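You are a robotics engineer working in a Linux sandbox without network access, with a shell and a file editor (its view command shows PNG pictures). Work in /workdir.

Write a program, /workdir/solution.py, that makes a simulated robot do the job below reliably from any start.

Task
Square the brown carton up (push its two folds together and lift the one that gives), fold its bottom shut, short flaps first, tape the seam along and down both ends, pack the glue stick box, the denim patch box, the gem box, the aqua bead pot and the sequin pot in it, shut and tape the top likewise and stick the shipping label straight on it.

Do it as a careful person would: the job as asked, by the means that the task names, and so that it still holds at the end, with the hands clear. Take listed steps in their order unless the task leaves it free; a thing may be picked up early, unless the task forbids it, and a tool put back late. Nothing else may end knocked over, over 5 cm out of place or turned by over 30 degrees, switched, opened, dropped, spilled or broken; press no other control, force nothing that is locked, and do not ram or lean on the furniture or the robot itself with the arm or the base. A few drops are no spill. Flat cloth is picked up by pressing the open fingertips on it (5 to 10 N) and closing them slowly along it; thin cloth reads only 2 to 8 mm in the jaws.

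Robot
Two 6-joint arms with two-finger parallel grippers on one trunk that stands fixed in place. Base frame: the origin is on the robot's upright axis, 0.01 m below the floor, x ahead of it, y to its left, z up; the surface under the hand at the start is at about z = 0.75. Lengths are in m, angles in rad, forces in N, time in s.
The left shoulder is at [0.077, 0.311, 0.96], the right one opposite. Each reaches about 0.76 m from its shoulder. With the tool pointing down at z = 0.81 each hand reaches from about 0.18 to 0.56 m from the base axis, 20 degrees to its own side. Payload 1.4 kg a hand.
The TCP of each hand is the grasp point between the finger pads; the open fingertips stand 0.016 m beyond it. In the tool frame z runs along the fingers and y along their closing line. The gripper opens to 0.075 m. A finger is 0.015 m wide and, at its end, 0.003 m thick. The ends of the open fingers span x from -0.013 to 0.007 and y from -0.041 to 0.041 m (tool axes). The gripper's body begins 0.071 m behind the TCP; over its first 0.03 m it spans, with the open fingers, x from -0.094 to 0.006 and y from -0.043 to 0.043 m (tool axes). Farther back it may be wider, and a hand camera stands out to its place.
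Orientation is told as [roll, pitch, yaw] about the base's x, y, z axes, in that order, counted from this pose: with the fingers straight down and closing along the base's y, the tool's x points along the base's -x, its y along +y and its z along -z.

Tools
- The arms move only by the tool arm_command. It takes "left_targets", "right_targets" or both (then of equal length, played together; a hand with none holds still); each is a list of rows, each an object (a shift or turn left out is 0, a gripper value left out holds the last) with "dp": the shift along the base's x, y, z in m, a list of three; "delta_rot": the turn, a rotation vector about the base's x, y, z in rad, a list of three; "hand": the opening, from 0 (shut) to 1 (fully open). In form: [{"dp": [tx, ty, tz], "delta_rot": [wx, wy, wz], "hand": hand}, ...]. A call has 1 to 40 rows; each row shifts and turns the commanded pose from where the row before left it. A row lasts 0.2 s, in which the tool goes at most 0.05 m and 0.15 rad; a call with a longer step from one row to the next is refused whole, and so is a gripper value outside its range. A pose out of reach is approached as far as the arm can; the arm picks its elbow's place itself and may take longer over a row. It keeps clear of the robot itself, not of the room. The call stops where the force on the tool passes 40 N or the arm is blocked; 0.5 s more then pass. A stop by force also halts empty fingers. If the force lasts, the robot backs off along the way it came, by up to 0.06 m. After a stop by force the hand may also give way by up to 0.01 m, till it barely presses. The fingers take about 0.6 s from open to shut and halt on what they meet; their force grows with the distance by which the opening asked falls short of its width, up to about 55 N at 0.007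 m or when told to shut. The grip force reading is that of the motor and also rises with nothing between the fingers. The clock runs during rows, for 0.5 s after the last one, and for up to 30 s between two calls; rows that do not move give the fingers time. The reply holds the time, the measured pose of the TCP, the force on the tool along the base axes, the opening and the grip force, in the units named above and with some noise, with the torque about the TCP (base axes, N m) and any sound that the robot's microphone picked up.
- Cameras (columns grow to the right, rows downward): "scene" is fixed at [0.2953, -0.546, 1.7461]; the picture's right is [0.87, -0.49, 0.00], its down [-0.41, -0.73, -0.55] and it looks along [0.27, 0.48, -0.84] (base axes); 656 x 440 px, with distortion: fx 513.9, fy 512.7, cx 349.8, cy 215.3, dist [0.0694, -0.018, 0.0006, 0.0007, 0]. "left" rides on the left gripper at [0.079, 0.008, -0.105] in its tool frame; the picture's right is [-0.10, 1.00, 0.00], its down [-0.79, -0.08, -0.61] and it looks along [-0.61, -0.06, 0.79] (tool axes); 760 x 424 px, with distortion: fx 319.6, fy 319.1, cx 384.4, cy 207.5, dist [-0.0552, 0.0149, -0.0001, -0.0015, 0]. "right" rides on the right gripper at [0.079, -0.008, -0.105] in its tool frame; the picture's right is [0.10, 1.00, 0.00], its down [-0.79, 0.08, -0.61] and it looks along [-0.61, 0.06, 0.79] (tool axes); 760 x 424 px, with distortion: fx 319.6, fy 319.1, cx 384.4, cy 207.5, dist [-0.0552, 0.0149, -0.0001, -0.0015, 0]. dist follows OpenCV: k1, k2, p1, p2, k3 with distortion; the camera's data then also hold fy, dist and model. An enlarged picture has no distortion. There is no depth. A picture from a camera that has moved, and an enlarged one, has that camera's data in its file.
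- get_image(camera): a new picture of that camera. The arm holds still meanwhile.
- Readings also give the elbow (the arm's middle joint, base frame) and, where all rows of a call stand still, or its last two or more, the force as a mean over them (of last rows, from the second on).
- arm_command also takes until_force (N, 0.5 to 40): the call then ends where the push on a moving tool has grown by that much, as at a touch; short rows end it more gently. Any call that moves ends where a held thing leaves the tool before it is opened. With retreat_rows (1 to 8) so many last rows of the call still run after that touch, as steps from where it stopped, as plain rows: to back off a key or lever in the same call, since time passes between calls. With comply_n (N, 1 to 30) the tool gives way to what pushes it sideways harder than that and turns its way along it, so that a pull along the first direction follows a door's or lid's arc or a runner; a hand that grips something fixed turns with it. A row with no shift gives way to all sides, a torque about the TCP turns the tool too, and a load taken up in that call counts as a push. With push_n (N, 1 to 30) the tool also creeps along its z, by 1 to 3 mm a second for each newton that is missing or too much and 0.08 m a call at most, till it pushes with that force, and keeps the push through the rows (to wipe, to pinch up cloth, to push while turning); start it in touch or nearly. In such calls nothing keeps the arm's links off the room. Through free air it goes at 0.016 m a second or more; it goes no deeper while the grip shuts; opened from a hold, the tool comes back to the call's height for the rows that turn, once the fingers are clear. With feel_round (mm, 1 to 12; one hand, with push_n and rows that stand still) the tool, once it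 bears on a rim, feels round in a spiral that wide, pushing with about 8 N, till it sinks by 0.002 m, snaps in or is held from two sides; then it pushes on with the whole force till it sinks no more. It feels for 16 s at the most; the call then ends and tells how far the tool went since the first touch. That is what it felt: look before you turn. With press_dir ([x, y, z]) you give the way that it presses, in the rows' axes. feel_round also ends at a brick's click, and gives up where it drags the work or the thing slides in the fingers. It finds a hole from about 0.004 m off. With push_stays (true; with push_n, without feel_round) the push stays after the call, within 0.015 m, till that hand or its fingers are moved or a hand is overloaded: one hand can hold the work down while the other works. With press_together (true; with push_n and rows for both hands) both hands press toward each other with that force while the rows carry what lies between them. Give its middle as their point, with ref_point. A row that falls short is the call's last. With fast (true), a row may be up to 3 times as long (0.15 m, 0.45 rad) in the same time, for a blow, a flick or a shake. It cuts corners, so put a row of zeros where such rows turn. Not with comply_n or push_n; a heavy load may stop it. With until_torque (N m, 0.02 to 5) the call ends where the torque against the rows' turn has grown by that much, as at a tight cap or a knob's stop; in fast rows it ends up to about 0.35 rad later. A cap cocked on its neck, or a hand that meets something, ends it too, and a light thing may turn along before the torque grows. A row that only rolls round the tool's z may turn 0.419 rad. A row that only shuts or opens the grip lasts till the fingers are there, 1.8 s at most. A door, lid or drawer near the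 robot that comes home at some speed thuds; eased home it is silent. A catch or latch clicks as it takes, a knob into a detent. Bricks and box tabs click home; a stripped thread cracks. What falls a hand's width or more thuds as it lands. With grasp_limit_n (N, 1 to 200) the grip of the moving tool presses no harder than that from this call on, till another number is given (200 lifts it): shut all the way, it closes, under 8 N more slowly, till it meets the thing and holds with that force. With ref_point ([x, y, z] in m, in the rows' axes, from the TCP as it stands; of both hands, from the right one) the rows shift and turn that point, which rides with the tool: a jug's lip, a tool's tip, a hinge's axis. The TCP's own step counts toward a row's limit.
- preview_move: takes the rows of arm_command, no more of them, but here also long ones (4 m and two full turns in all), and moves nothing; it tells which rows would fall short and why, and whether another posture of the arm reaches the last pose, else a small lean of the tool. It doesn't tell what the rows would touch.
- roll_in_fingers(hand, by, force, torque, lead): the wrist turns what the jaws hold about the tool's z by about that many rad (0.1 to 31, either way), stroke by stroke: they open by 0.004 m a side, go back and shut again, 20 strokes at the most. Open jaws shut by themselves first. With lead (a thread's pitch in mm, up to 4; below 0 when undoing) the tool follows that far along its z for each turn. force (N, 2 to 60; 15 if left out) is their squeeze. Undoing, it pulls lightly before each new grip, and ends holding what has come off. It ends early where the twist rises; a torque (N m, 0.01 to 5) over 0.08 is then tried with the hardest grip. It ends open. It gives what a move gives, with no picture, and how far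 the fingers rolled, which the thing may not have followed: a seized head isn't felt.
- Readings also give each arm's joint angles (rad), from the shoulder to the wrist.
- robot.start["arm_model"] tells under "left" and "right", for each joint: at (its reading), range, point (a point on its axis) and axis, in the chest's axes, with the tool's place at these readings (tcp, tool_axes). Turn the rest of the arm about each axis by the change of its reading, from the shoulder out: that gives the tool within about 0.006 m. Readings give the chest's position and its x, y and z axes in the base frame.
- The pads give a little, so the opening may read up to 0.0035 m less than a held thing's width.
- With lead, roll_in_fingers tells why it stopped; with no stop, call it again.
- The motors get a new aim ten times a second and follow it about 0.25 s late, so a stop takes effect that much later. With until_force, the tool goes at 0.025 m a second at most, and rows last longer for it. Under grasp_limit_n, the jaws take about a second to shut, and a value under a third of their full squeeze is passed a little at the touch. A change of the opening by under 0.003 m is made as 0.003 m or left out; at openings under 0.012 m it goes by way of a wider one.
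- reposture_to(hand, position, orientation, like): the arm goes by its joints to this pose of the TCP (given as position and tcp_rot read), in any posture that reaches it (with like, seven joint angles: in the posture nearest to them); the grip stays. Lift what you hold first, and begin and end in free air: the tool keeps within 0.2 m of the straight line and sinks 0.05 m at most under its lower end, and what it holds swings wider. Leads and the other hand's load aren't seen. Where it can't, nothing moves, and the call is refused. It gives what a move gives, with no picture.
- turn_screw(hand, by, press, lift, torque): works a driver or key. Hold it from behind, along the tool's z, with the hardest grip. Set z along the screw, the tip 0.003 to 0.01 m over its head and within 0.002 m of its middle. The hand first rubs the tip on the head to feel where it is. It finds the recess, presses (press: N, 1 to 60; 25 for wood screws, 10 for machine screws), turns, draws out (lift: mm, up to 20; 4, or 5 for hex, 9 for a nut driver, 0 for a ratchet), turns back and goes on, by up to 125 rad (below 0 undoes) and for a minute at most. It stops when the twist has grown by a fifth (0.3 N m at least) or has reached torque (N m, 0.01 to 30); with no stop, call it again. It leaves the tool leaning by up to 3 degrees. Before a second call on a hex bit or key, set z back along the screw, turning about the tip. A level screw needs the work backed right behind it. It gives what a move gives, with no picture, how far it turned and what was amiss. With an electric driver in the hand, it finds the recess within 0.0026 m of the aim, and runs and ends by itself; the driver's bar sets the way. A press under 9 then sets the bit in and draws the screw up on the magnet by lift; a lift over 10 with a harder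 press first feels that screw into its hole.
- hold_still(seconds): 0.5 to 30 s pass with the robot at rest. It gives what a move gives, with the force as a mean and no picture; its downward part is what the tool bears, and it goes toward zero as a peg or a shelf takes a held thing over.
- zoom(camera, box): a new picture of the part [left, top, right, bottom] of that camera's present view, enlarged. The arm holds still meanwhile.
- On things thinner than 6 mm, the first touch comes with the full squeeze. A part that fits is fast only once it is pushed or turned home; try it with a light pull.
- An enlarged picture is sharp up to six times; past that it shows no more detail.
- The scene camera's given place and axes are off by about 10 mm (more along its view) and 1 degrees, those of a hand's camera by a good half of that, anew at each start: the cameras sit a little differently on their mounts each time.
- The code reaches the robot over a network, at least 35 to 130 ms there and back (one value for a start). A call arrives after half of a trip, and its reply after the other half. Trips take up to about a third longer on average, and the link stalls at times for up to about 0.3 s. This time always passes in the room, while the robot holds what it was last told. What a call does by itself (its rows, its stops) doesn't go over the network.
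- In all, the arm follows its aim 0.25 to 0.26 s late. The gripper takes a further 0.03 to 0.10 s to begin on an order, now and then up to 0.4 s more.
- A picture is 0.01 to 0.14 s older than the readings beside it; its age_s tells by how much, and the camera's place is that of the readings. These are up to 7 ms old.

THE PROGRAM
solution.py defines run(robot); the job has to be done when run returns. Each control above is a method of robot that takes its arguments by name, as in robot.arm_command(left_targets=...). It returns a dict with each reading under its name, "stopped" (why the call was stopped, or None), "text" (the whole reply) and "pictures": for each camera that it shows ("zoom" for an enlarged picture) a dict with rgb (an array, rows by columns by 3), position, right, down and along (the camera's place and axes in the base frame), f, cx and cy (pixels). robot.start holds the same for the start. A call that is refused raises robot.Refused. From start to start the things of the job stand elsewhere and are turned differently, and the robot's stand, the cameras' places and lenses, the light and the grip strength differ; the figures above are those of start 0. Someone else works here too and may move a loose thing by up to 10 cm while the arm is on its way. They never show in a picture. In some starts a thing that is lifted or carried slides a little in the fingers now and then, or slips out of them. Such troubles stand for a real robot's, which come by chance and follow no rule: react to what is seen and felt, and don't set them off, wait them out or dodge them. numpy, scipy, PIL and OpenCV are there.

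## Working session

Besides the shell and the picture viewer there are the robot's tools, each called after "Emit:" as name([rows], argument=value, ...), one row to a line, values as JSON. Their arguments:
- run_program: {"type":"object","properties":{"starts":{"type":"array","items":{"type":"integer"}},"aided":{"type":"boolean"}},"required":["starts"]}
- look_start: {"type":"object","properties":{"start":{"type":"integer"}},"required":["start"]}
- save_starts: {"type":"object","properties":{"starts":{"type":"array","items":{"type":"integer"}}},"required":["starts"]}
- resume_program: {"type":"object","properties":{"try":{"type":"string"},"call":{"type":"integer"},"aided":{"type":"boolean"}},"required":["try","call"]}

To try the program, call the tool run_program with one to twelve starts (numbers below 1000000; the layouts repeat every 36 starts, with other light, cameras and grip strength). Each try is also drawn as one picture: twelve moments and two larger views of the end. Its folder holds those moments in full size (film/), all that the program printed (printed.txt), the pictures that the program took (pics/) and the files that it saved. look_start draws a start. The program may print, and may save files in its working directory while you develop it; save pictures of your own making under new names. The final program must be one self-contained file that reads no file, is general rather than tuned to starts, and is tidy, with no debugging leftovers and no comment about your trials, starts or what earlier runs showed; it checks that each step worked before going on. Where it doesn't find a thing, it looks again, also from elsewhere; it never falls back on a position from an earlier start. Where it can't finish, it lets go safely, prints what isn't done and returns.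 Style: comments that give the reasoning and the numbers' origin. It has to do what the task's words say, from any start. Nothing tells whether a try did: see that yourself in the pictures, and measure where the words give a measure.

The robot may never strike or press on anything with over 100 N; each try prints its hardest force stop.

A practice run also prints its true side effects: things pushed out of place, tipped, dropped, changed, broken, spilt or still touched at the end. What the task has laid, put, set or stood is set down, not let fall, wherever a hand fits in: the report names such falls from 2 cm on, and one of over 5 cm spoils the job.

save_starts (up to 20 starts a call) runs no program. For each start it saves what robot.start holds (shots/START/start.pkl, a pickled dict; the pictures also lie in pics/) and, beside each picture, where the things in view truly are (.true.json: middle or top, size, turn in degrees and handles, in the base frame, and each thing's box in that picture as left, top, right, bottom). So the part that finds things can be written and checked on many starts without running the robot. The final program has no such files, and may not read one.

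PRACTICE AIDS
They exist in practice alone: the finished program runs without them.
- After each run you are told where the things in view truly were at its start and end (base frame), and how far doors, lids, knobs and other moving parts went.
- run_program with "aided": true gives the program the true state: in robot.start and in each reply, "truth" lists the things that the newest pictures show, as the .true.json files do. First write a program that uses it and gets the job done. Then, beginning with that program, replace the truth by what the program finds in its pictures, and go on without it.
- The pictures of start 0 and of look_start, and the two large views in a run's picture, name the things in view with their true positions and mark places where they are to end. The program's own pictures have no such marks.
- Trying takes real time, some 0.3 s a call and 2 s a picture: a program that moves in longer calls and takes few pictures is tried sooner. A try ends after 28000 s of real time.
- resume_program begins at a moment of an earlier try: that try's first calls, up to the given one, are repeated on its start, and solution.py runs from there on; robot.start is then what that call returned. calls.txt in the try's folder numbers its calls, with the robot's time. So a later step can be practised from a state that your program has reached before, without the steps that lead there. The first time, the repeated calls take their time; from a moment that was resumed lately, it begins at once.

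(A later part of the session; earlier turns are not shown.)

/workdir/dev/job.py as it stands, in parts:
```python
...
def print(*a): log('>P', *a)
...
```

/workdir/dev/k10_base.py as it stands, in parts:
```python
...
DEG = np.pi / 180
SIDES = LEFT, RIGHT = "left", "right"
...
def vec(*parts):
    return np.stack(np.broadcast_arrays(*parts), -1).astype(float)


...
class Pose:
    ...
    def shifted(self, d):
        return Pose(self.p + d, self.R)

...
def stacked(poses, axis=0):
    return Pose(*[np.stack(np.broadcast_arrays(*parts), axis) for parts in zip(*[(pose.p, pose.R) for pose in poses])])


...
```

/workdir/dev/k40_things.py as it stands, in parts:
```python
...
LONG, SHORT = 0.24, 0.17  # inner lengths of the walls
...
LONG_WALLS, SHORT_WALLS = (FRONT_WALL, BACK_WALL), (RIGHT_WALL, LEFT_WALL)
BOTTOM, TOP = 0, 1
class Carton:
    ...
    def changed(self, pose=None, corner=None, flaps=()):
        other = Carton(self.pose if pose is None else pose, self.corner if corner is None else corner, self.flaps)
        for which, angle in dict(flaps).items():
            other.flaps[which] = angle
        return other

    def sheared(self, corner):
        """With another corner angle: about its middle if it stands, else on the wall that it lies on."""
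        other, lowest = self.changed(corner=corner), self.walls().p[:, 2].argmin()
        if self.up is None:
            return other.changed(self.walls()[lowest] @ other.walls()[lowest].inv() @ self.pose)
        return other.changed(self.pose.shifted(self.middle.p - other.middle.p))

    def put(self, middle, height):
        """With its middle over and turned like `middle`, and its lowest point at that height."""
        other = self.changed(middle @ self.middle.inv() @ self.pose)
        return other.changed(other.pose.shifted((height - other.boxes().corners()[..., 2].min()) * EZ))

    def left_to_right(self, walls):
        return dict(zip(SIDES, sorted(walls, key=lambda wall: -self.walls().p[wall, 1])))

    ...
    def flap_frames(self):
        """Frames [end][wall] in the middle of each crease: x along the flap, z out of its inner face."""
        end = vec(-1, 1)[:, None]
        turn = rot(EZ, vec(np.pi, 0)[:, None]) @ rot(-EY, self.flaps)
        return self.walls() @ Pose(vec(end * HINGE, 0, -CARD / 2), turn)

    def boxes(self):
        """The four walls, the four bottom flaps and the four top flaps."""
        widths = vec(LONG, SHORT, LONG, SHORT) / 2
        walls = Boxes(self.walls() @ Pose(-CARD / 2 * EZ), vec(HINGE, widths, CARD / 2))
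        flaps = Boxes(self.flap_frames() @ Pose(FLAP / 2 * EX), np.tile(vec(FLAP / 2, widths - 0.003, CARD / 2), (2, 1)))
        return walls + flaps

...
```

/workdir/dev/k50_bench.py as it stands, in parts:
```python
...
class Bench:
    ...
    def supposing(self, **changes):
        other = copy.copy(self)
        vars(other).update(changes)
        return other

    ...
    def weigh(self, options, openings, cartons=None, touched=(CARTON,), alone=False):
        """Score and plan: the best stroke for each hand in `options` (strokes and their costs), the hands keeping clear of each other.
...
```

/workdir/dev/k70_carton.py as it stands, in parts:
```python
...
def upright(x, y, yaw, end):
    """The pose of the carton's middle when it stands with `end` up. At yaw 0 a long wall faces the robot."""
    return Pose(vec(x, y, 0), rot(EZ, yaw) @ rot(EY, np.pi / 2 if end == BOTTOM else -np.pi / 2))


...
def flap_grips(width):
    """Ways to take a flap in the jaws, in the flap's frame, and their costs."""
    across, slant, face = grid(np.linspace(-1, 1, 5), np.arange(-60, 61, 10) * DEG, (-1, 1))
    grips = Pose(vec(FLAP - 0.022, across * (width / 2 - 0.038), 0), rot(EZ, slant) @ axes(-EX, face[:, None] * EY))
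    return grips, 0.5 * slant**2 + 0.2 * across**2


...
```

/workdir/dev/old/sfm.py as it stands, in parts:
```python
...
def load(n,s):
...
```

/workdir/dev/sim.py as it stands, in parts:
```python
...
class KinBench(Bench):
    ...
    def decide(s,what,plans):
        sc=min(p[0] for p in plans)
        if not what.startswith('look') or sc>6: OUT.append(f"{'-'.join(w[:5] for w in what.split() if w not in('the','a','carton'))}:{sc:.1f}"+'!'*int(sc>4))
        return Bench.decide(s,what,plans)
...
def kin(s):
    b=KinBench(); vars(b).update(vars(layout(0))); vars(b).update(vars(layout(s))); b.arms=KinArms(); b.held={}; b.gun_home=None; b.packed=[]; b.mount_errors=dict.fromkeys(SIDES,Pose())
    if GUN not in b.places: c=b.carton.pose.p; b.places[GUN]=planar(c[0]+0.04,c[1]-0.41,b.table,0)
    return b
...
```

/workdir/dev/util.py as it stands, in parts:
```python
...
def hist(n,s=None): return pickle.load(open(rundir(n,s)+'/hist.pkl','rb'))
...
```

```bash
cd /workdir && cat dev/P; dev/P 64 2 96 110; echo; dev/P 64 2 126 142; echo;  dev/P 64 12 98 112
```

```text
#!/bin/bash
# P run start from to : log lines between two call numbers
cd /workdir; awk -v a=$3 -v b=$4 '/^#[0-9]+/{n=substr($1,2)+0} n>=a&&n<=b' runs/$(printf %03d $1)_start$2/log.txt | grep -v -E "${X:-get_|hold t=}" | sed -E "s/ arm_ t=[0-9.]+//; s/ +/ /g; s/\[ /[/g; s/ (bb|fb|lb|rb)=90//g; s/ t90//; s/ W=90\.[0-9]//; s/ hand out of reach, approached as far as the arm can//; s/0\.([0-9])/.\1/g" | cut -c1-${W:-260}
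#97 | L[.433 .236 .8 ] e[-3 -2 -2] r[0 1 0] F[-8 0 2] w.0 | R[.454 -.208 .8 ] e[-2 2 -3] r[0 0 0] F[5 2 -3] w.0
#98 | L[.439 .236 .804] e[2 -1 2] r[0 0 0] F[-6 -1 0] w.0 | R[.456 -.212 .803] e[1 -2 0] r[0 0 0] F[4 2 -3] w.0
#99 | L[.435 .237 .752] e[-1 0 0] r[0 0 -1] F[1 0 4] w.0 | R[.455 -.212 .755] e[-1 -3 2] r[0 0 0] F[-2 1 6] w.0
#100 | L[.435 .236 .752] e[-2 12 0] r[1 1 1] F[0 10 10] w.0 | R[.456 -.187 .755] e[1 9 2] r[2 0 1] F[-9 -5 3] w.0 C[.447, .113, .743] y-87 t0 W=2.0
#101 | L[.437 .238 .75 ] e[0 14 -2] r[2 0 1] F[-2 28 12] w.0 | R[.455 -.191 .755] e[0 5 2] r[1 0 1] F[-4 -25 -1] w.0 C[.447, .114, .743] y-87 t0 W=2.1
#102 | L[.437 .237 .75 ] e[-1 14 -2] r[2 0 1] F[-2 29 12] w.0 | R[.455 -.191 .755] e[-1 5 2] r[1 0 1] F[-2 -25 -1] w.0
#103 | L[.436 .236 .751] e[-1 13 -1] r[1 0 0] F[-2 25 13] w.0 | R[.456 -.183 .794] e[1 10 8] r[2 0 1] F[0 -22 -2] w.0 C[.448, .114, .743] y-87 t0 W=15.6
#104 | L[.436 .236 .752] e[-1 12 0] r[1 1 1] F[3 11 5] w.0 | R[.461 -.166 .833] e[7 9 4] r[3 -1 0] F[0 -6 -4] w.0 C[.449, .114, .743] y-86 t0 W=29.6
#105 | L[.435 .238 .751] e[-3 28 -1] r[6 1 1] F[-1 9 11] w.0 | R[.454 -.142 .876] e[1 13 1] r[2 0 0] F[0 -3 -5] w.0 C[.446, .113, .748] y-87 t2 W=4.6
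#106 | L[.434 .239 .749] e[-5 51 -3] r[9 3 4] F[-5 17 19] w.0 | R[.452 -.132 .901] e[0 -4 -2] r[-1 0 0] F[-12 -10 -2] w.0 C[.446, .114, .757] y-88 t6 W=4.4
>P While squaring the carton up: neither fold gives.
#107 | L[.44 .234 .75 ] e[1 45 -2] r[8 1 5] F[0 7 0] w.0 C[.45, .107, .754] y-89 t5 W=44.7
#108 repo t=188.5 | L[.449 .219 .752] e[8 -10 1] r[-2 -2 -1] F[4 -2 -2] w.0 C[.454, .091, .746] y-90 t1 W=56.5
#109 | R[.45 -.136 .899] e[-2 -8 -4] r[-2 1 -1] F[-13 -6 -3] w.0 C[.454, .092, .749] y-90 t2 W=52.1
#110 repo t=19.4 | R[.451 -.141 .899] e[1 -4 0] r[-1 0 0] F[-2 -2 -1] w.0 C[.454, .092, .749] y-90 t3 W=5.6

#126 | L[.426 .269 .798] e[-1 2 -3] r[0 0 1] F[1 -2 1] w.0
#127 | L[.424 .266 .799] e[-3 -2 -2] r[-1 1 0] F[-1 -1 -3] w.0
#128 | L[.424 .265 .753] e[-3 -2 2] r[-1 1 0] F[-2 1 7] w.0 | R[.429 -.18 .756] e[-4 0 4] r[0 1 0] F[1 -1 9] w.0
#129 | L[.425 .264 .752] e[-2 10 1] r[0 1 1] F[-2 13 15] w.0 | R[.429 -.177 .756] e[-4 -11 4] r[-2 1 0] F[-9 -10 8] w.0
#130 | L[.428 .266 .752] e[1 12 1] r[1 0 1] F[-6 28 14] w.0 | R[.428 -.166 .755] e[-4 -1 3] r[-1 1 1] F[-2 -25 -2] w.0 C[.442, .142, .743] y-90 t0 W=8.8
#131 | L[.428 .266 .752] e[1 12 1] r[1 0 1] F[-3 30 15] w.0 | R[.429 -.166 .756] e[-4 -1 4] r[-1 1 1] F[-1 -27 -1] w.0 C[.442, .142, .743] y-89 t0 W=9.2
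#132 | L[.427 .264 .752] e[0 11 1] r[1 0 1] F[-4 26 12] w.0 | R[.445 -.142 .817] e[13 20 32] r[3 -4 1] F[-4 -21 5] w.0 C[.446, .142, .743] y-88 t0 W=31.0
#133 | L[.425 .264 .753] e[-3 11 2] r[0 1 1] F[-3 11 6] w.0 | R[.45 -.117 .847] e[18 28 19] r[6 -5 1] F[-1 -5 -2] w.0 C[.447, .141, .743] y-87 t0 W=43.7
#134 | L[.424 .266 .751] e[-3 27 0] r[4 2 3] F[-6 11 19] w.0 | R[.432 -.104 .877] e[0 20 3] r[4 -1 1] F[-1 -2 -5] w.0 C[.44, .141, .752] y-90 t4 W=45.1
#135 | L[.427 .27 .753] e[-1 52 3] r[7 2 8] F[-3 3 3] w.0 | R[.431 -.097 .9 ] e[-1 1 -3] r[0 0 0] F[0 0 0] w.0 C[.442, .138, .758] y-91 t7 W=46.5 !! stopped in row 5 (left hand): the force on the tool passed its limit at 43 N (the readings are from after the s
#136 | L[.425 .272 .75 ] e[-3 76 1] r[17 4 8] F[-1 3 1] w.0 | R[.432 -.092 .901] e[0 -26 -10] r[-1 0 0] F[6 3 2] w.0 C[.442, .136, .755] y-91 t6 W=51.4 !! stopped in row 4 (left hand): the force on the tool passed its limit at 40 N (the readings are from after
#137 | L[.429 .268 .749] e[1 87 1] r[22 3 9] F[2 0 -1] w.0 | R[.431 -.082 .899] e[0 -54 -5] r[-3 1 0] F[5 3 1] w.0 C[.445, .128, .749] y-93 t2 W=62.5 !! stopped in row 5 (left hand): the force on the tool passed its limit at 40 N (the readings are from after t
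#138 | L[.444 .178 .771] e[16 -3 23] r[0 -6 -2] F[-1 3 13] w.0 | R[.425 0. .884] e[-6 -6 -5] r[-1 1 1] F[-10 -12 -2] w.0 C[.436, .046, .763] y-101 t7 W=131.2
#139 | L[.444 .178 .771] e[16 -3 23] r[-1 -6 -2] F[0 3 12] w.3 | R[.429 .006 .874] e[-2 -24 4] r[-4 0 0] F[-10 -16 0] w.0 C[.447, .048, .761] y-98 t8 W=135.0
#142 | L[.443 .179 .772] e[16 -2 24] r[-1 -6 -2] F[-2 -1 11] w.0 | R[.43 -.134 .908] e[-2 1 -3] r[1 0 1] F[9 7 1] w.0 C[.448, .049, .76] y-98 t8 W=8.8

#98 | L[.393 .11 .747] e[-7 13 3] r[1 2 0] F[-9 15 16] w.0 | R[.456 -.327 .745] e[0 -8 0] r[-1 0 0] F[8 -6 2] w.0
#99 | L[.396 .104 .746] e[-4 7 2] r[1 1 0] F[-7 27 9] w.0 | R[.454 -.325 .745] e[-2 -6 0] r[-2 1 0] F[0 -25 4] w.0 C[.428, -.025, .736] y-83 t0 W=2.0
#100 | L[.396 .104 .746] e[-5 7 2] r[1 1 0] F[-9 28 10] w.0 | R[.454 -.325 .745] e[-2 -6 0] r[-2 1 0] F[1 -26 4] w.0
#101 | L[.396 .102 .746] e[-4 5 2] r[1 1 0] F[-7 26 10] w.0 | R[.453 -.317 .785] e[-3 -1 7] r[-1 1 0] F[1 -22 -1] w.0 C[.428, -.025, .736] y-84 t0 W=15.7
#102 | L[.397 .1 .747] e[-3 3 3] r[0 1 0] F[-2 9 11] w.0 | R[.453 -.299 .825] e[-1 -1 4] r[0 0 0] F[1 -8 -2] w.0 C[.428, -.026, .736] y-84 t0 W=3.3
#103 | L[.396 .102 .746] e[-6 19 2] r[3 3 2] F[-3 11 19] w.0 | R[.448 -.272 .866] e[-3 7 0] r[1 1 0] F[-2 -3 -4] w.0 C[.426, -.026, .738] y-84 t1 W=44.4
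#104 | L[.399 .105 .747] e[-6 43 4] r[4 6 4] F[1 2 2] w.0 | R[.448 -.258 .895] e[0 -6 0] r[-1 0 0] F[1 0 0] w.0 C[.428, -.028, .746] y-85 t4 W=48.3 !! stopped in row 5 (left hand): the force on the tool passed its limit at 43 N (the readings are from after the
#105 | L[.399 .105 .745] e[-9 65 3] r[12 7 5] F[0 5 3] w.0 | R[.447 -.252 .895] e[3 -33 -9] r[-2 0 0] F[0 0 -1] w.0 C[.43, -.032, .742] y-85 t2 W=55.7 !! stopped in row 5 (left hand): the force on the tool passed its limit at 40 N (the readings are from after 
#106 | L[.403 .103 .744] e[-6 78 3] r[16 8 5] F[1 4 0] w.0 | R[.445 -.231 .903] e[7 -48 6] r[-3 -1 0] F[4 -1 3] w.0 C[.434, -.036, .738] y-86 t0 W=68.3 !! stopped in row 5 (left hand): the force on the tool passed its limit at 47 N (the readings are from after
#107 | L[.411 .097 .744] e[2 71 3] r[12 7 6] F[0 3 -1] w.0 | R[.443 -.209 .889] e[9 -60 8] r[-3 0 1] F[1 0 -1] w.0 C[.438, -.043, .738] y-87 t1 W=82.1 !! stopped in row 5 (left hand): the force on the tool passed its limit at 42 N (the readings are from after 
#108 | L[.416 .089 .743] e[7 63 3] r[9 5 6] F[0 1 0] w.0 | R[.439 -.182 .884] e[8 -57 21] r[-2 0 1] F[2 2 -1] w.0 C[.44, -.051, .737] y-87 t1 W=95.4 !! stopped in row 5 (left hand): the force on the tool passed its limit at 40 N (the readings are from after th
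#111 | L[.416 .084 .744] e[1 1 0] r[0 0 0] F[1 1 -1] w.0 | R[.448 -.289 .906] e[-5 0 2] r[0 0 0] F[-4 1 -3] w.0 C[.439, -.051, .735] y-88 t0 W=37.0
#112 | L[.403 .053 .775] e[-3 2 -6] r[1 1 1] F[4 0 -6] w.0 C[.43, -.08, .753] y-83 t8 W=39.2
```

```bash
cd /workdir && W=200 dev/P 64 31 125 138; echo; W=200 dev/P 64 28 148 158; echo; grep -A2 "square the" runs/064_start{31,28,22}/log.txt | cut -c1-200 | grep -v "^--" | cut -d/ -f2- | head -30
```

```text
#125 | L[.423 .128 .751] e[0 -11 -2] r[-1 -1 -1] F[-7 20 7] w.0 | R[.448 -.297 .758] e[-1 -17 4] r[-4 1 0] F[5 -27 7] w.0 C[.454, .003, .746] y-86 t0 W=2.0
#126 | L[.423 .127 .751] e[0 -12 -2] r[-1 -1 -1] F[-9 22 7] w.0 | R[.448 -.297 .757] e[-1 -17 3] r[-4 1 0] F[6 -28 6] w.0
#127 | L[.423 .128 .752] e[-1 -11 -2] r[-1 0 0] F[-8 20 5] w.0 | R[.452 -.287 .797] e[3 -11 10] r[-3 0 0] F[-1 -25 0] w.0 C[.455, .005, .746] y-86 t0 W=15.9
#128 | L[.423 .13 .752] e[-1 -9 -1] r[-2 0 0] F[0 4 4] w.0 | R[.453 -.267 .836] e[6 -9 6] r[-2 -1 0] F[-2 -10 -2] w.0 C[.455, .007, .746] y-85 t0 W=3.3
#129 | L[.422 .135 .751] e[-2 2 -2] r[0 1 0] F[2 3 6] w.0 | R[.449 -.23 .878] e[3 0 2] r[0 -1 0] F[2 -5 -3] w.0 C[.455, .01, .747] y-86 t1 W=48.5
#130 | L[.422 .138 .749] e[-3 14 -4] r[2 1 1] F[0 6 9] w.0 | R[.445 -.192 .908] e[1 1 4] r[0 -1 0] F[-6 -5 -3] w.0 C[.454, .011, .748] y-86 t0 W=63.3
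#131 | L[.428 .134 .746] e[3 19 -5] r[2 2 3] F[0 10 8] w.0 | R[.441 -.154 .915] e[0 -7 2] r[-2 0 0] F[-11 -8 -1] w.0 C[.458, .004, .746] y-88 t0 W=8.2
#132 | L[.433 .121 .744] e[7 13 -5] r[2 0 2] F[2 4 5] w.0 | R[.437 -.106 .903] e[-1 -4 -2] r[-1 0 0] F[-11 -8 -2] w.0 C[.465, -.011, .747] y-92 t1 W=102.6
#133 | L[.432 .12 .745] e[7 12 -5] r[2 0 2] F[0 3 3] w.0 | R[.433 -.071 .888] e[-3 -3 -2] r[-1 1 0] F[-12 -9 -2] w.0 C[.462, -.013, .747] y-93 t1 W=118.7
#134 | L[.43 .119 .745] e[5 11 -5] r[1 0 2] F[1 4 3] w.0 | R[.434 -.052 .873] e[0 -7 1] r[-2 0 0] F[-12 -11 0] w.0 C[.463, -.019, .749] y-92 t2 W=131.6
#137 | L[.426 .115 .746] e[1 7 -4] r[0 0 1] F[-2 1 4] w.0 | R[.444 -.217 .91 ] e[-1 0 -3] r[0 1 0] F[12 3 2] w.0 C[.464, -.022, .746] y-91 t0 W=89.3
#138 | L[.424 .134 .788] e[0 1 -2] r[0 0 0] F[6 -2 -6] w.0

#148 | L[.419 .134 .76 ] e[1 -4 2] r[-1 0 0] F[0 5 7] w.0 | R[.457 -.253 .845] e[-4 5 10] r[1 0 0] F[-1 -7 0] w.0 C[.439, .003, .751] y-85 t1 W=41.7
#149 | L[.419 .135 .76 ] e[-1 11 2] r[2 1 1] F[0 5 10] w.0 | R[.455 -.225 .879] e[-4 14 -2] r[2 1 1] F[-1 -2 -5] w.0 C[.438, .003, .755] y-86 t1 W=52.8
#150 | L[.421 .135 .758] e[-2 32 1] r[4 3 4] F[-3 18 21] w.0 | R[.455 -.211 .908] e[-1 2 -1] r[0 0 0] F[0 -4 -4] w.0 C[.44, .001, .765] y-86 t6 W=54.6
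#151 | L[.427 .132 .756] e[3 50 0] r[11 3 4] F[-2 0 0] w.0 | R[.455 -.201 .919] e[3 -21 1] r[0 -1 0] F[4 0 2] w.0 C[.443, -.007, .764] y-88 t6 W=62.7 !! stopped in row 4 (left hand): the force on the 
#152 | L[.438 .098 .753] e[12 31 -2] r[6 0 3] F[0 -2 -1] w.0 | R[.449 -.153 .906] e[1 -10 -4] r[0 0 1] F[3 1 1] w.0 C[.447, -.047, .751] y-90 t1 W=99.0 !! stopped in row 7 (left hand): the force on th
#153 | L[.432 .08 .754] e[6 14 -1] r[2 1 2] F[3 3 4] w.0 | R[.443 -.109 .894] e[-2 -1 0] r[0 0 1] F[-10 -7 -1] w.0 C[.442, -.06, .755] y-91 t2 W=12.0
#154 | L[.43 .077 .753] e[4 11 -1] r[2 1 2] F[1 4 4] w.0 | R[.441 -.095 .878] e[-1 -10 1] r[-2 0 0] F[-8 -9 0] w.0 C[.444, -.068, .754] y-90 t2 W=132.0
#157 | L[.426 .073 .754] e[0 6 -1] r[1 1 1] F[1 0 4] w.0 | R[.457 -.251 .916] e[-3 -2 -2] r[0 0 0] F[11 2 2] w.0 C[.445, -.066, .75] y-89 t0 W=86.4
#158 | L[.422 .101 .792] e[-1 9 -3] r[2 1 1] F[6 -3 -5] w.0 C[.444, -.066, .75] y-88 t0 W=86.1

064_start31/log.txt:- square the carton up 1.4
064_start31/log.txt--     left margin 0.56 z[ 0.17 -0.34 -0.93] cam[-0.98 -0.06 -0.16] -> z[ 0.21 -0.86 -0.46] cam[-0.98 -0.17 -0.12]
064_start31/log.txt--     right margin 0.43 z[ 0.17  0.   -0.98] cam[-0.98  0.   -0.17] -> z[ 0.17  0.   -0.98] cam[-0.98  0.   -0.17]
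064_start28/log.txt:- square the carton up 2.1
064_start28/log.txt--     left margin 0.53 z[ 0.17 -0.34 -0.93] cam[-0.98 -0.06 -0.16] -> z[ 0.16 -0.87 -0.46] cam[-0.99 -0.15 -0.06]
064_start28/log.txt--     right margin 0.33 z[ 0.17  0.   -0.98] cam[-0.98  0.   -0.17] -> z[ 0.17  0.   -0.98] cam[-0.98  0.   -0.17]
064_start28/log.txt:- square the carton up 1.8
064_start28/log.txt--     left margin 0.63 z[ 0.17 -0.34 -0.93] cam[-0.98 -0.06 -0.16] -> z[ 0.23 -0.85 -0.47] cam[-0.97 -0.18 -0.15]
064_start28/log.txt--     right margin 0.46 z[ 0.17  0.   -0.98] cam[-0.98  0.   -0.17] -> z[ 0.17  0.   -0.98] cam[-0.98  0.   -0.17]
064_start22/log.txt:- square the carton up 1.9
064_start22/log.txt--     left margin 0.55 z[ 0.34 -0.32 -0.88] cam[-0.94 -0.12 -0.32] -> z[ 0.36 -0.82 -0.44] cam[-0.93 -0.31 -0.19]
064_start22/log.txt--     right margin 0.33 z[ 0.17  0.   -0.98] cam[-0.98  0.   -0.17] -> z[ 0.17  0.   -0.98] cam[-0.98  0.   -0.17]
064_start22/log.txt:- square the carton up 1.2
064_start22/log.txt--     left margin 0.53 z[ 0.17 -0.34 -0.93] cam[-0.98 -0.06 -0.16] -> z[ 0.23 -0.86 -0.47] cam[-0.97 -0.18 -0.15]
064_start22/log.txt--     right margin 0.49 z[ 0.17  0.   -0.98] cam[-0.98  0.   -0.17] -> z[ 0.17  0.   -0.98] cam[-0.98  0.   -0.17]
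```

```bash
cd /workdir && cat > /tmp/t1.py <<'E'
__name__='x'; exec(open('/workdir/dev/sim.py').read())
b=kin(2); OUT=[]
def plan(bench,pairs):
    carton=bench.carton; end=carton.up; lr=carton.left_to_right(SHORT_WALLS)
    sq=carton.sheared(np.pi/2)
    states=[carton]*2+[sq.changed(flaps={(end,lr[LEFT]):a*DEG,(end,lr[RIGHT]):c*DEG}) for a,c in pairs+pairs[-1:]]
    grips,cost=flap_grips(SHORT)
    off=vec(np.r_[0.04,np.zeros(len(states)-2),0.04],0,0)
    options={side:(stacked([s.flap_frames()[end,w] for s in states])@grips[:,None].shifted(off),cost) for side,w in lr.items()}
    sc,p=bench.weigh(options,dict.fromkeys(SIDES,0.02),[s.boxes() for s in states])
    return f"{sc:.1f}"
for site in [(0.44,0,0),(0.44,-0.02,21),(0.46,-0.02,42),(0.40,0,0),(0.44,0,60),(0.44,0,90)]:
    bb=b.supposing(carton=b.carton.sheared(80*DEG).put(upright(site[0],site[1],site[2]*DEG,BOTTOM),b.table))
    print(site,'sym',[plan(bb,[(0,0),(a/2,a/2),(a,a)]) for a in (10,20,30,40,50)],
      'L',[plan(bb,[(0,0),(a/2,0),(a,0)]) for a in (30,45,60)],'R',[plan(bb,[(0,0),(0,a/2),(0,a)]) for a in (30,45,60)])
E
python3 /tmp/t1.py
```

```text
(0.44, 0, 0) sym ['0.5', '7.6', '31.5', '40.8', '46.1'] L ['0.6', '15.3', '14.3'] R ['0.5', '15.3', '13.8']
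(0.44, -0.02, 21) sym ['0.5', '2.7', '40.1', '40.2', '41.9'] L ['2.8', '40.1', '40.1'] R ['1.3', '7.1', '40.1']
(0.46, -0.02, 42) sym ['40.2', '40.2', '40.2', '40.2', '41.9'] L ['40.2', '40.2', '40.2'] R ['7.7', '24.6', '11.8']
(0.4, 0, 0) sym ['0.6', '6.7', '29.2', '41.1', '46.1'] L ['0.5', '23.5', '10.9'] R ['0.5', '23.5', '10.9']
(0.44, 0, 60) sym ['40.2', '40.2', '40.2', '40.3', '41.9'] L ['40.3', '40.3', '40.3'] R ['3.6', '7.9', '13.9']
(0.44, 0, 90) sym ['40.2', '40.3', '40.5', '42.0', '52.3'] L ['40.5', '47.0', '80.0'] R ['40.1', '40.1', '40.1']
```

```bash
cd /workdir && W=210 dev/P 64 12 551 584
```

```text
#551 | L[.487 .064 .937] e[-2 2 -4] r[1 0 0] F[-13 6 -4] w4.4 C[.518, .032, .786] y-50 lt=86 rt=80 W=92.1
#552 | R[.473 -.093 .88 ] e[-2 2 -4] r[0 0 0] F[-7 -2 0] w.0 C[.518, .032, .786] y-50 lt=86 rt=80 W=92.1
#556 | R[.47 -.093 .837] e[-7 5 -3] r[0 1 0] F[1 0 5] w.0 C[.518, .032, .786] y-50 lt=86 rt=100 W=92.1
#557 | L[.488 .063 .892] e[-1 1 -3] r[0 0 0] F[-3 0 3] w4.4 C[.518, .032, .786] y-50 lt=86 rt=101 W=92.1
#558 | L[.488 .064 .891] e[-1 1 -5] r[0 1 0] F[-1 0 2] w3.0 C[.518, .031, .786] y-50 lt=86 rt=101 W=92.1
#559 | L[.462 .042 .881] e[1 3 -2] r[-1 1 1] F[3 1 5] w3.1 C[.516, .032, .786] y-50 ft=34 lt=86 rt=102 W=92.1
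#560 | R[.471 -.094 .882] e[-4 1 -2] r[0 0 0] F[0 -1 -4] w.0 C[.516, .032, .786] y-50 ft=34 lt=86 rt=88 W=92.1
- shut a long flap .2
- right margin .4 z[.57 .53 -.63] cam[-.61 .79 .11] -> z[.57 .53 -.63] cam[-.61 .79 .11]
#561 | R[.351 -.103 .896] e[0 0 -2] r[0 0 0] F[8 -1 -1] w.0 C[.516, .032, .786] y-49 ft=34 lt=86 rt=88 W=92.1
#562 | L[.461 .042 .881] e[0 3 -2] r[-1 1 1] F[1 4 4] w3.0 | R[.368 -.087 .901] e[-2 0 -4] r[0 1 0] F[-6 -4 0] w.0
#563 | L[.461 .042 .881] e[0 3 -2] r[-1 1 0] F[4 7 4] w3.0 | R[.373 -.081 .889] e[-10 -4 -13] r[-1 3 0] F[-12 -10 3] w.0 C[.516, .033, .786] y-49 bt=10 ft=35 lt=86 rt=88 W=91.8
#564 | L[.461 .044 .881] e[0 5 -2] r[0 0 1] F[8 4 4] w3.0 | R[.371 -.075 .869] e[-23 -9 -28] r[-3 6 0] F[-14 -12 3] w.0 C[.517, .037, .786] y-48 bt=13 ft=37 lt=86 rt=88 W=91.7
#565 | L[.463 .051 .88 ] e[2 12 -3] r[1 0 2] F[5 6 2] w3.0 | R[.374 -.076 .845] e[-30 -17 -42] r[-6 8 0] F[-13 -9 3] w.0 C[.52, .045, .786] y-46 ft=38 lt=86 rt=88 W=91.7
#566 | L[.467 .059 .879] e[5 20 -4] r[2 -1 3] F[7 3 2] w3.0 | R[.381 -.07 .841] e[-31 -18 -34] r[-5 8 0] F[-13 -13 12] w.0 C[.524, .055, .786] y-45 ft=38 lt=86 rt=88 W=91.7
#567 | L[.473 .07 .879] e[12 31 -5] r[2 -1 5] F[3 8 1] w3.0 | R[.39 -.061 .841] e[-26 -13 -20] r[-3 6 1] F[-15 -14 16] w.0 C[.531, .067, .786] y-44 ft=39 lt=86 rt=88 W=91.7
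#568 | L[.478 .079 .88 ] e[17 40 -4] r[3 -2 6] F[4 7 0] w3.0 | R[.399 -.052 .842] e[-20 -6 -3] r[0 3 2] F[-13 -15 21] w.0 C[.537, .079, .788] y-43 t91 ft=40 lt=86 rt=88 W=91.7
#569 | R[.4 -.052 .841] e[-19 -6 -5] r[0 3 2] F[-8 -11 22] w.0
#570 | L[.492 .088 .892] e[17 37 0] r[5 -3 5] F[-6 10 -6] w3.0 C[.542, .077, .792] y-44 t92 ft=24 lt=86 rt=88 W=91.7
#571 | L[.482 .066 .894] e[7 15 1] r[2 -1 2] F[-6 7 -3] w4.1 C[.539, .072, .786] y-44 ft=22 lt=86 rt=88 W=91.7
#572 | L[.479 .06 .929] e[5 10 -3] r[0 1 1] F[0 1 -4] w4.0 C[.538, .072, .786] y-43 ft=21 lt=86 rt=88 W=91.7
- shut a long flap .2
- left margin .39 z[-.13 -.8 -.59] cam[.13 .58 -.81] -> z[.16 -.56 -.81] cam[.39 .79 -.47]
#573 | L[.527 .056 .906] e[0 5 3] r[0 0 0] F[15 -2 3] w.2 C[.538, .072, .786] y-43 ft=27 lt=86 rt=88 W=91.6
#574 | L[.51 .036 .907] e[5 3 3] r[0 -1 0] F[14 0 1] w.1 | R[.351 -.089 .76 ] e[-67 -43 -85] r[-14 17 -1] F[1 -1 -1] w.0 C[.522, .053, .786] y-44 ft=27 lt=86 rt=88 W=91.6
#575 | L[.484 .015 .897] e[-10 -9 -2] r[-2 2 -1] F[11 1 1] w.0 | R[.358 -.088 .763] e[-61 -42 -82] r[-14 15 -1] F[-6 -3 -1] w.0 C[.497, .046, .786] y-36 ft=40 lt=86 rt=88 W=91.6
#576 | L[.479 .008 .891] e[-7 -9 -2] r[-1 1 -1] F[13 -1 4] w.0 | R[.358 -.087 .763] e[-61 -42 -82] r[-14 15 -1] F[-6 -4 -2] w.0 C[.497, .046, .786] y-36 ft=49 lt=86 rt=89 W=91.6
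#577 | L[.473 .001 .882] e[-5 -9 -2] r[-1 0 -1] F[12 -1 5] w.0 | R[.359 -.088 .763] e[-60 -42 -82] r[-14 15 -1] F[-4 -4 -1] w.0 C[.497, .046, .786] y-36 ft=60 lt=87 rt=89 W=91.6
#578 | L[.469 -.004 .872] e[-3 -9 -2] r[-1 0 -1] F[10 -2 5] w.0 | R[.359 -.087 .763] e[-60 -41 -82] r[-14 15 -1] F[-2 -2 -1] w.0 C[.497, .046, .786] y-36 ft=71 lt=88 rt=89 W=91.6
#579 | L[.466 -.007 .856] e[-2 -9 -5] r[-1 0 -1] F[10 -4 4] w.0 | R[.359 -.087 .764] e[-60 -42 -82] r[-14 15 -1] F[0 -1 -1] w.0 C[.498, .046, .786] y-36 ft=86 lt=89 rt=90 W=91.6
#580 | L[.465 -.008 .851] e[-1 -8 3] r[-2 0 -1] F[5 -2 8] w.0 | R[.355 -.089 .761] e[-64 -43 -84] r[-14 16 -1] F[1 0 1] w.0 C[.498, .046, .786] y-36 ft=90 lt=90 rt=90 W=91.6
#581 | L[.465 -.008 .852] e[0 -8 3] r[-2 0 -1] F[0 0 12] w.0
#583 | L[.491 .02 .914] e[2 1 0] r[0 0 0] F[-3 -1 -5] w.2 | R[.389 -.069 .905] e[-7 -4 -6] r[-1 1 0] F[-1 -1 -4] w.0 C[.504, .08, .786] y-37 ft=53 lt=86 rt=89 W=91.6
#584 | L[.344 .135 1.005] e[0 0 -2] r[0 1 -1] F[6 -2 3] w75.0 C[.504, .08, .786] y-37 ft=53 lt=86 rt=89 W=91.6
```

```bash
cd /workdir && W=150 dev/P 64 12 303 338 | sed -E 's/ r\[[^]]*\]//g; s/ w2[0-9.]+//; s/ W=9[0-9.]+//'
```

```text
#303 | L[.395 .023 .938] e[-8 -1 6] F[1 0 20] w74.5 C[.39, -.083, .87] y-46
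#304 | R[.676 -.242 .985] e[0 2 -10] F[16 -2 -7]
#305 | R[.655 -.222 .985] e[0 0 -8] F[14 -3 -7] C[.39, -.084, .87] y-46
#306 | R[.654 -.22 .988] e[1 -1 -3] F[18 -7 -7] !! heard: rip
#307 | R[.654 -.219 1.03 ] e[1 -1 -7] F[6 -5 -11] C[.389, -.084, .87] y-46 !! heard: rip
#308 | R[.653 -.219 1.033] e[1 0 -5] F[0 1 -10]
#309 | R[.626 -.193 1.081] e[1 -2 -10] F[12 -1 -3]
#310 | R[.582 -.145 1.108] e[0 0 -5] F[13 -1 -2]
#311 | R[.582 -.145 1.109] e[2 -2 -2] F[4 -2 8] !! heard: rip
#312 | R[.516 -.077 1.112] e[5 -4 0] F[9 0 4] !! heard: rip, rip
#313 | L[.402 .02 .94 ] e[-1 -3 8] F[3 -2 0] w75.0
#314 | L[.401 .022 .981] e[-2 -2 0] F[0 0 -5] w75.0
#315 | L[.266 .462 1.022] e[-4 2 2] F[6 3 5] w75.0
#316 | R[.47 -.028 1.111] e[3 -2 0] F[8 2 2] !! heard: rip, rip
#317 | R[.4 .043 1.121] e[3 -4 1] F[4 0 -1] !! heard: rip, rip, rip
#318 | R[.395 .046 1.118] e[-2 -1 -2] F[0 -1 -9]
#319 | L[.425 .112 .977] e[1 4 -2] F[-6 2 -1] w.0
#320 | L[.423 .107 .936] e[-1 -1 7] F[-1 2 5] w.0 C[.39, -.087, .87] y-47
#321 | L[.423 .105 .938] e[-1 -3 9] F[-1 2 15] w.0 C[.391, -.087, .87] y-47
#322 | R[.312 .137 1.108] e[1 2 -5] F[-2 -9 -7]
#323 | R[.264 .184 1.035] e[0 -2 -6] F[0 -12 -3]
#324 | R[.27 .179 1.034] e[0 0 -6] F[1 11 -5]
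#325 | R[.269 .181 1.036] e[0 1 -5] F[-3 10 -6] !! heard: rip
#326 | R[.288 .157 .983] e[19 -22 -8] F[-2 1 1] C[.478, -.087, .87] y-23 !! heard: rip
#327 | R[.287 .161 .984] e[11 -11 -8] F[1 9 -6]
#328 | R[.333 .111 1.03 ] e[4 -6 -4] F[2 9 -5]
#329 | R[.31 .133 1.04 ] e[-2 -2 -4] F[-2 -9 -5]
#330 | R[.335 .111 1.147] e[0 0 -7] F[-1 0 -11] !! heard: snap
#331 | L[.431 .106 .936] e[7 -2 7] F[-1 1 -3] w.0 C[.478, -.086, .87] y-23
#332 | L[.424 .106 .981] e[0 -2 2] F[-1 2 -5] w.0 C[.478, -.086, .87] y-23
#333 | L[.268 .459 1.018] e[-2 -1 -2] F[5 2 3] w.0
#334 | R[.512 -.073 1.137] e[1 0 -6] F[-10 -1 -8]
#335 | R[.387 -.572 .782] e[-6 -1 -5] F[1 -2 -1] C[.478, -.086, .87] y-23
#336 | R[.387 -.572 .751] e[-6 -1 5] F[0 0 5]
#337 | R[.388 -.572 .752] e[-5 -1 5] F[1 -1 8]
#338 | R[.387 -.572 .746] e[-6 -1 -1] F[0 0 5] w46.7
```

```bash
cd /workdir && W=190 dev/P 64 22 386 403 | sed -E 's/ W=9[0-9.]+//'; echo; grep -A1 "turn the carton" runs/064_start12/log.txt; W=230 dev/P 64 22 462 466 | sed -E 's/ W=9[0-9.]+//'; echo; W=200 dev/P 64 18 167 184
```

```text
#386 | R[.269 -.459 1.019] e[-1 1 -1] r[0 1 0] F[6 -3 4] w74.9
#387 | L[.277 .05 .887] e[-2 0 -3] r[1 0 0] F[0 0 4] w.0
#388 | R[.515 -.196 .89 ] e[-1 1 -3] r[0 0 0] F[-13 5 1] w.0
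#392 | L[.302 .028 .889] e[-1 3 -2] r[1 0 0] F[-6 6 4] w.0 | R[.494 -.174 .889] e[3 -2 -4] r[0 0 0] F[11 -6 -2] w.0 C[.389, -.088, .874] y-46
#393 | L[.303 .03 .889] e[0 5 -2] r[1 0 0] F[-9 9 -2] w.0 | R[.494 -.174 .888] e[3 -3 -4] r[0 -1 0] F[16 -10 0] w.0
#394 | L[.304 .032 .956] e[1 7 -12] r[4 1 0] F[-5 7 -8] w.0 | R[.493 -.172 .965] e[2 -1 -5] r[-1 0 0] F[7 -6 1] w.0 C[.381, -.09, .979] y-46 t152
#395 | L[.316 .013 .961] e[-2 2 -8] r[1 1 -1] F[-2 -2 -1] w.0 | R[.436 -.241 .969] e[5 -3 -3] r[0 -1 0] F[11 -9 0] w.0 C[.352, -.128, .985] y-64 t155
#396 | L[.313 -.003 .956] e[-5 -14 12] r[-3 -1 -5] F[-2 3 4] w.0 | R[.422 -.226 .95 ] e[-9 13 3] r[4 2 0] F[0 1 3] w.0 C[.343, -.125, .913] y-67 t180
#397 | L[.379 .018 .969] e[-7 -25 19] r[-3 -2 -6] F[-6 4 0] w.0 | R[.478 -.175 .956] e[-22 32 5] r[5 6 3] F[-10 3 0] w.0
#398 | L[.447 .047 .948] e[-8 -27 22] r[-3 -4 -7] F[-7 2 4] w.0 | R[.541 -.136 .933] e[-27 39 5] r[6 6 5] F[-13 2 0] w.0
#399 | L[.452 .047 .907] e[-4 -28 25] r[-3 -4 -7] F[1 -2 5] w.0 | R[.541 -.136 .889] e[-29 38 4] r[6 6 5] F[0 -2 3] w.0
#400 | L[.457 .075 .882] e[0 0 0] r[1 0 0] F[1 -1 4] w.0 | R[.564 -.175 .877] e[-6 -1 -7] r[0 1 0] F[-8 4 0] w.0
#401 | L[.441 .106 .882] e[0 0 -1] r[0 0 0] F[4 -5 -5] w.0 | R[.585 -.206 .881] e[0 -1 -4] r[0 0 0] F[-14 7 0] w.0
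#402 | L[.381 .112 1.025] e[1 -1 -1] r[0 0 0] F[2 2 -7] w74.9
#403 | R[.395 -.216 1.046] e[-3 2 -2] r[0 1 0] F[8 1 5] w74.6

> turn the carton over 3.3
-     left margin 0.26 z[ 0.88 -0.44 -0.16] cam[ 0.02  0.38 -0.93] -> z[ 0.36 -0.92 -0.16] cam[ 0.27  0.27 -0.93]
#463 | R[.274 -.463 1.019] e[4 -3 -1] r[0 0 0] F[5 -4 4] w74.9 C[.493, -.015, .913] y-60 t180 bb=89
#464 | L[.357 -.134 .917] e[-9 -1 13] r[3 0 0] F[1 -2 1] w39.8 C[.493, -.015, .913] y-60 t180
#465 | L[.357 -.134 .921] e[-10 -1 18] r[1 -1 0] F[1 0 4] w39.8 !! left: row 1 (row 1: the arm would meet the robot's body; short by .011 m and .0 rad)
#466 repo t=949.7 | L[.359 -.133 .92 ] e[1 0 1] r[0 0 0] F[-1 0 0] w39.8

#168 | R[.27 -.459 1.02 ] e[0 1 0] r[0 0 0] F[1 2 -6] w75.0
#169 | L[.298 -.099 .906] e[-2 0 2] r[1 0 0] F[1 -2 4] w4.0 !! left: row 39 (row 39: the arm would meet the robot's body; short by .005 m and .0 rad)
#170 repo t=349.9 | L[.299 -.099 .906] e[2 0 1] r[0 0 0] F[0 -1 0] w4.0
#171 | L[.299 -.099 .904] e[-1 0 0] r[0 0 0] F[0 2 5] w4.0
#174 | L[.329 -.091 .905] e[-19 -4 1] r[0 0 0] F[0 -3 4] w4.0 !! left: row 4 (row 4: the arm would meet the robot's body; short by .009 m and .0 rad)
#175 | L[.331 -.092 .904] e[-1 -1 0] r[0 0 0] F[0 -3 1] w18.2 !! the left forearm leant on something, up to 4 N
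>P While folding the short bottom flaps: the jaws missed the flap.
#176 | L[.331 -.092 .904] e[-1 -1 0] r[0 0 0] F[0 -2 1] w2.8 !! the left forearm leant on something, up to 4 N
#177 repo t=357.5 | L[.33 -.092 .905] e[-1 -1 0] r[0 0 0] F[0 0 0] w3.0 !! the left forearm leant on something, up to 4 N
#178 | R[.27 -.46 1.02] e[0 0 0] r[0 0 0] F[0 2 -5] w75.0 !! the left forearm leant on something, up to 4 N
#179 repo t=359.4 | R[.27 -.46 1.02] e[1 1 0] r[0 0 0] F[0 0 0] w75.0 !! the left forearm leant on something, up to 4 N
#180 | L[.331 -.092 .905] e[-1 -1 0] r[0 0 0] F[0 0 1] w15.0 !! the left forearm leant on something, up to 4 N
#181 | L[.312 -.084 .955] e[1 2 -6] r[1 0 0] F[2 -7 -6] w15.0 C[.408, -.057, .757] y-79 t11 W=86.7 !! the left forearm leant on something, up to 4 N
#182 | L[.269 .459 1.018] e[-1 -1 -2] r[0 0 0] F[1 -1 -6] w15.0 C[.646, .105, .755] y-128 t10
#183 | R[.27 -.46 1.02] e[1 1 0] r[0 0 0] F[0 0 0] w75.0
#184 | R[.27 -.46 1.02] e[0 0 0] r[0 0 0] F[-1 -2 0] w75.0
```

```bash
cd /workdir && cat dev/vw.py | head -60; python3 - <<'E'
import pickle
H=pickle.load(open('runs/064_start22/hist.pkl','rb'))
h=[x for x in H if x['n']==394][0]
print([ (t['name'],t.get('centre')) for t in h['truth'] if 'carton' in t['name']]); print(h.keys())
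E
```

```text
exec(open('/workdir/dev/off.py').read())
import time
_src=open('/workdir/dev/devlib.py').read()
exec(_src[_src.index('def true_flat'):_src.index('OFFSETS =')]); exec(_src[_src.index('def plain'):_src.index('class DevBench')])
log=print
class TR:
    def __init__(s,truth,table): s.truth=truth; s.seen=set(truth); s.table=table
def bench_at(n,s,call=None):
    S=pickle.load(open(rundir(n,s)+'/states.pkl','rb')); b=bench0(); vars(b).update(unplain(S[max(k for k in S if call is None or k<=call)])); return b
def run_views(n,s,sel=None):
    d=rundir(n,s); L=pickle.load(open(d+'/views.pkl','rb')); H=hist(n,s); b=bench_at(n,s)
    shots=[h for h in H if h['call'] in('get_image','zoom')]
    fs=sorted(glob.glob(d+'/pics/*.png'),key=lambda f:int(os.path.basename(f).split('_')[0]))[-len(shots):]
    F={h['n']:(f,h) for h,f in zip(shots,fs)}; V=[]
    off=H[-1]['offset']; ROOT_SHIFT.update(H[-1].get('root',{}))
    if int(n)==59:
        E,b.features=pickle.load(open(f'/workdir/dev/cal/cal{s}.pkl','rb')); off={}
        for k,x in zip(SIDES,E): off[k],b.mount_errors[k],ROOT_SHIFT[k]=x[:6],nudge(x[6:12]),x[12:]
    run_views.bench=b
    for e in L:
        if sel and not sel(e): continue
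        f,h=F[e['n']]; k=e['side']
        v=View(loadpic(f),k,{m:q+off[m]-h['offset'][m] for m,q in((k,e['q']),(OTHER[k],e['other']))},e['opening'],b.mounts[k]@b.mount_errors[k]); v.e=e; v.file=f; V.append(v)
    return V
def survey_truth(V):
    T={}
    for v in V: T.update(v.e['truth'])
    z=np.mean([T[k]['foot_top_z'][0] for k in ('order board','label feeder') if k in T]+[T['gem box']['centre'][2]-0.021,T['shipping label']['centre'][2]-0.0753,T['brown carton back wall']['centre'][2]-0.0115])
    r=TR(T,z); return z,true_carton(r),{k:true_place(r,k) for k in SHAPES}
def draw(v,boxes,col=(255,0,255),im=None,k=1):
    im=v.rgb.copy() if im is None else im
    for c in v.project(boxes.corners()):
        for i in range(8):
            for j in (1,2,4):
                if not i&j and np.abs(c[[i,i|j]]).max()<5000: cv2.line(im,*[tuple(np.int32(((c[m]+.5)*k-.5)*16)) for m in (i,i|j)],col,1,cv2.LINE_AA,4)
    return im
def ortho(V,frame,x,y,res,pick='median'):
    P=frame@vec(np.arange(*x,res)[::-1,None],np.arange(*y,res)[None,::-1],0); out=[]
    for v in V:
        px=v.project(P).astype(np.float32); im=cv2.remap(v.rgb,px,None,cv2.INTER_LINEAR).astype(np.float32)
        u,w=px[...,0],px[...,1]; ok=(u>1)&(u<758)&(w>1)&(w<400)&(w<165+1.5*np.abs(u-385))&(unit(v.pose.p-P)@frame.R[:,2]>0.6); im[~ok]=np.nan; out.append(im)
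    import warnings; warnings.simplefilter('ignore')
    return np.nan_to_num(np.nanmedian(out,0)).astype(np.uint8)
def colour_views(V,gain=None,z=0.74):
    gain=gain or {k:white_balance([v for v in V if v.side==k][:14],z) for k in SIDES}
    for v in V: name_colours(v,gain[v.side])
    return gain
def draw_parts(v,parts,im=None,k=1,col=(255,0,255)):
    im=cv2.resize(v.rgb,None,fx=k,fy=k) if im is None else im
    for p in outline(v,parts)[3]: cv2.circle(im,tuple(np.int32(((p+.5)*k-.5)*16)),14,col,-1,cv2.LINE_AA,4)
    return im
PAL={HIDDEN:(0,0,0),MIXED:(0,255,255),DARK:(70,70,70),WHITE:(255,255,255),TABLETOP:(120,170,140),GREEN:(0,200,0),BROWN:(160,110,60),ORANGE:(255,130,0),YELLOW:(255,255,0),RED:(255,0,0),PINK:(255,120,200),PURPLE:(140,0,200),BLUE:(0,60,255)}
def painted(v):
    im=np.zeros_like(v.rgb)
    for k,c in PAL.items(): im[v.colours==k]=c
    return im
def crop(im,px,w=120,h=90,k=2):
    u,t=np.int32(px); u=np.clip(u,w//2,im.shape[1]-w//2); t=np.clip(t,h//2,im.shape[0]-h//2)
    return cv2.resize(im[t-h//2:t+h//2,u-w//2:u+w//2],None,fx=k,fy=k,interpolation=cv2.INTER_NEAREST)
[('brown carton', [0.381, -0.09, 0.979]), ('brown carton inside', None), ('brown carton right wall', [0.496, -0.153, 0.913]), ('brown carton left wall', [0.328, 0.022, 0.89]), ('brown carton right bottom flap', [0.494, -0.093, 0.932]), ('brown carton left bottom flap', [0.387, 0.021, 0.914]), ('brown carton right top flap', [0.44, -0.212, 0.872]), ('brown carton left top flap', [0.274, -0.037, 0.85]), ('brown carton front bottom flap', [0.428, -0.046, 0.964]), ('brown carton front top flap', [0.323, -0.15, 0.936]), ('brown carton back bottom flap', [0.458, -0.02, 0.886]), ('brown carton back wall', [0.443, -0.041, 0.824])]
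dict_keys(['stopped', 'text', 't', 'left_position', 'left_tcp_rot', 'left_ft_force', 'left_moment', 'left_gripper_width', 'left_grasp_force', 'left_joint angles', 'left_elbow', 'right_position', 'right_tcp_rot', 'right_ft_force', 'right_moment', 'right_gripper_width', 'right_grasp_force', 'right_joint angles', 'right_elbow', "left joints allow a turn about the tool's z of", "right joints allow a turn about the tool's z of", 'chest position', 'chest axes', 'truth', 'n', 'call', 'aim', 'sent', 'push', 'wanted', 'going', 'trim', 'offset', 'width', 'point', 'burden', 'root'])
```

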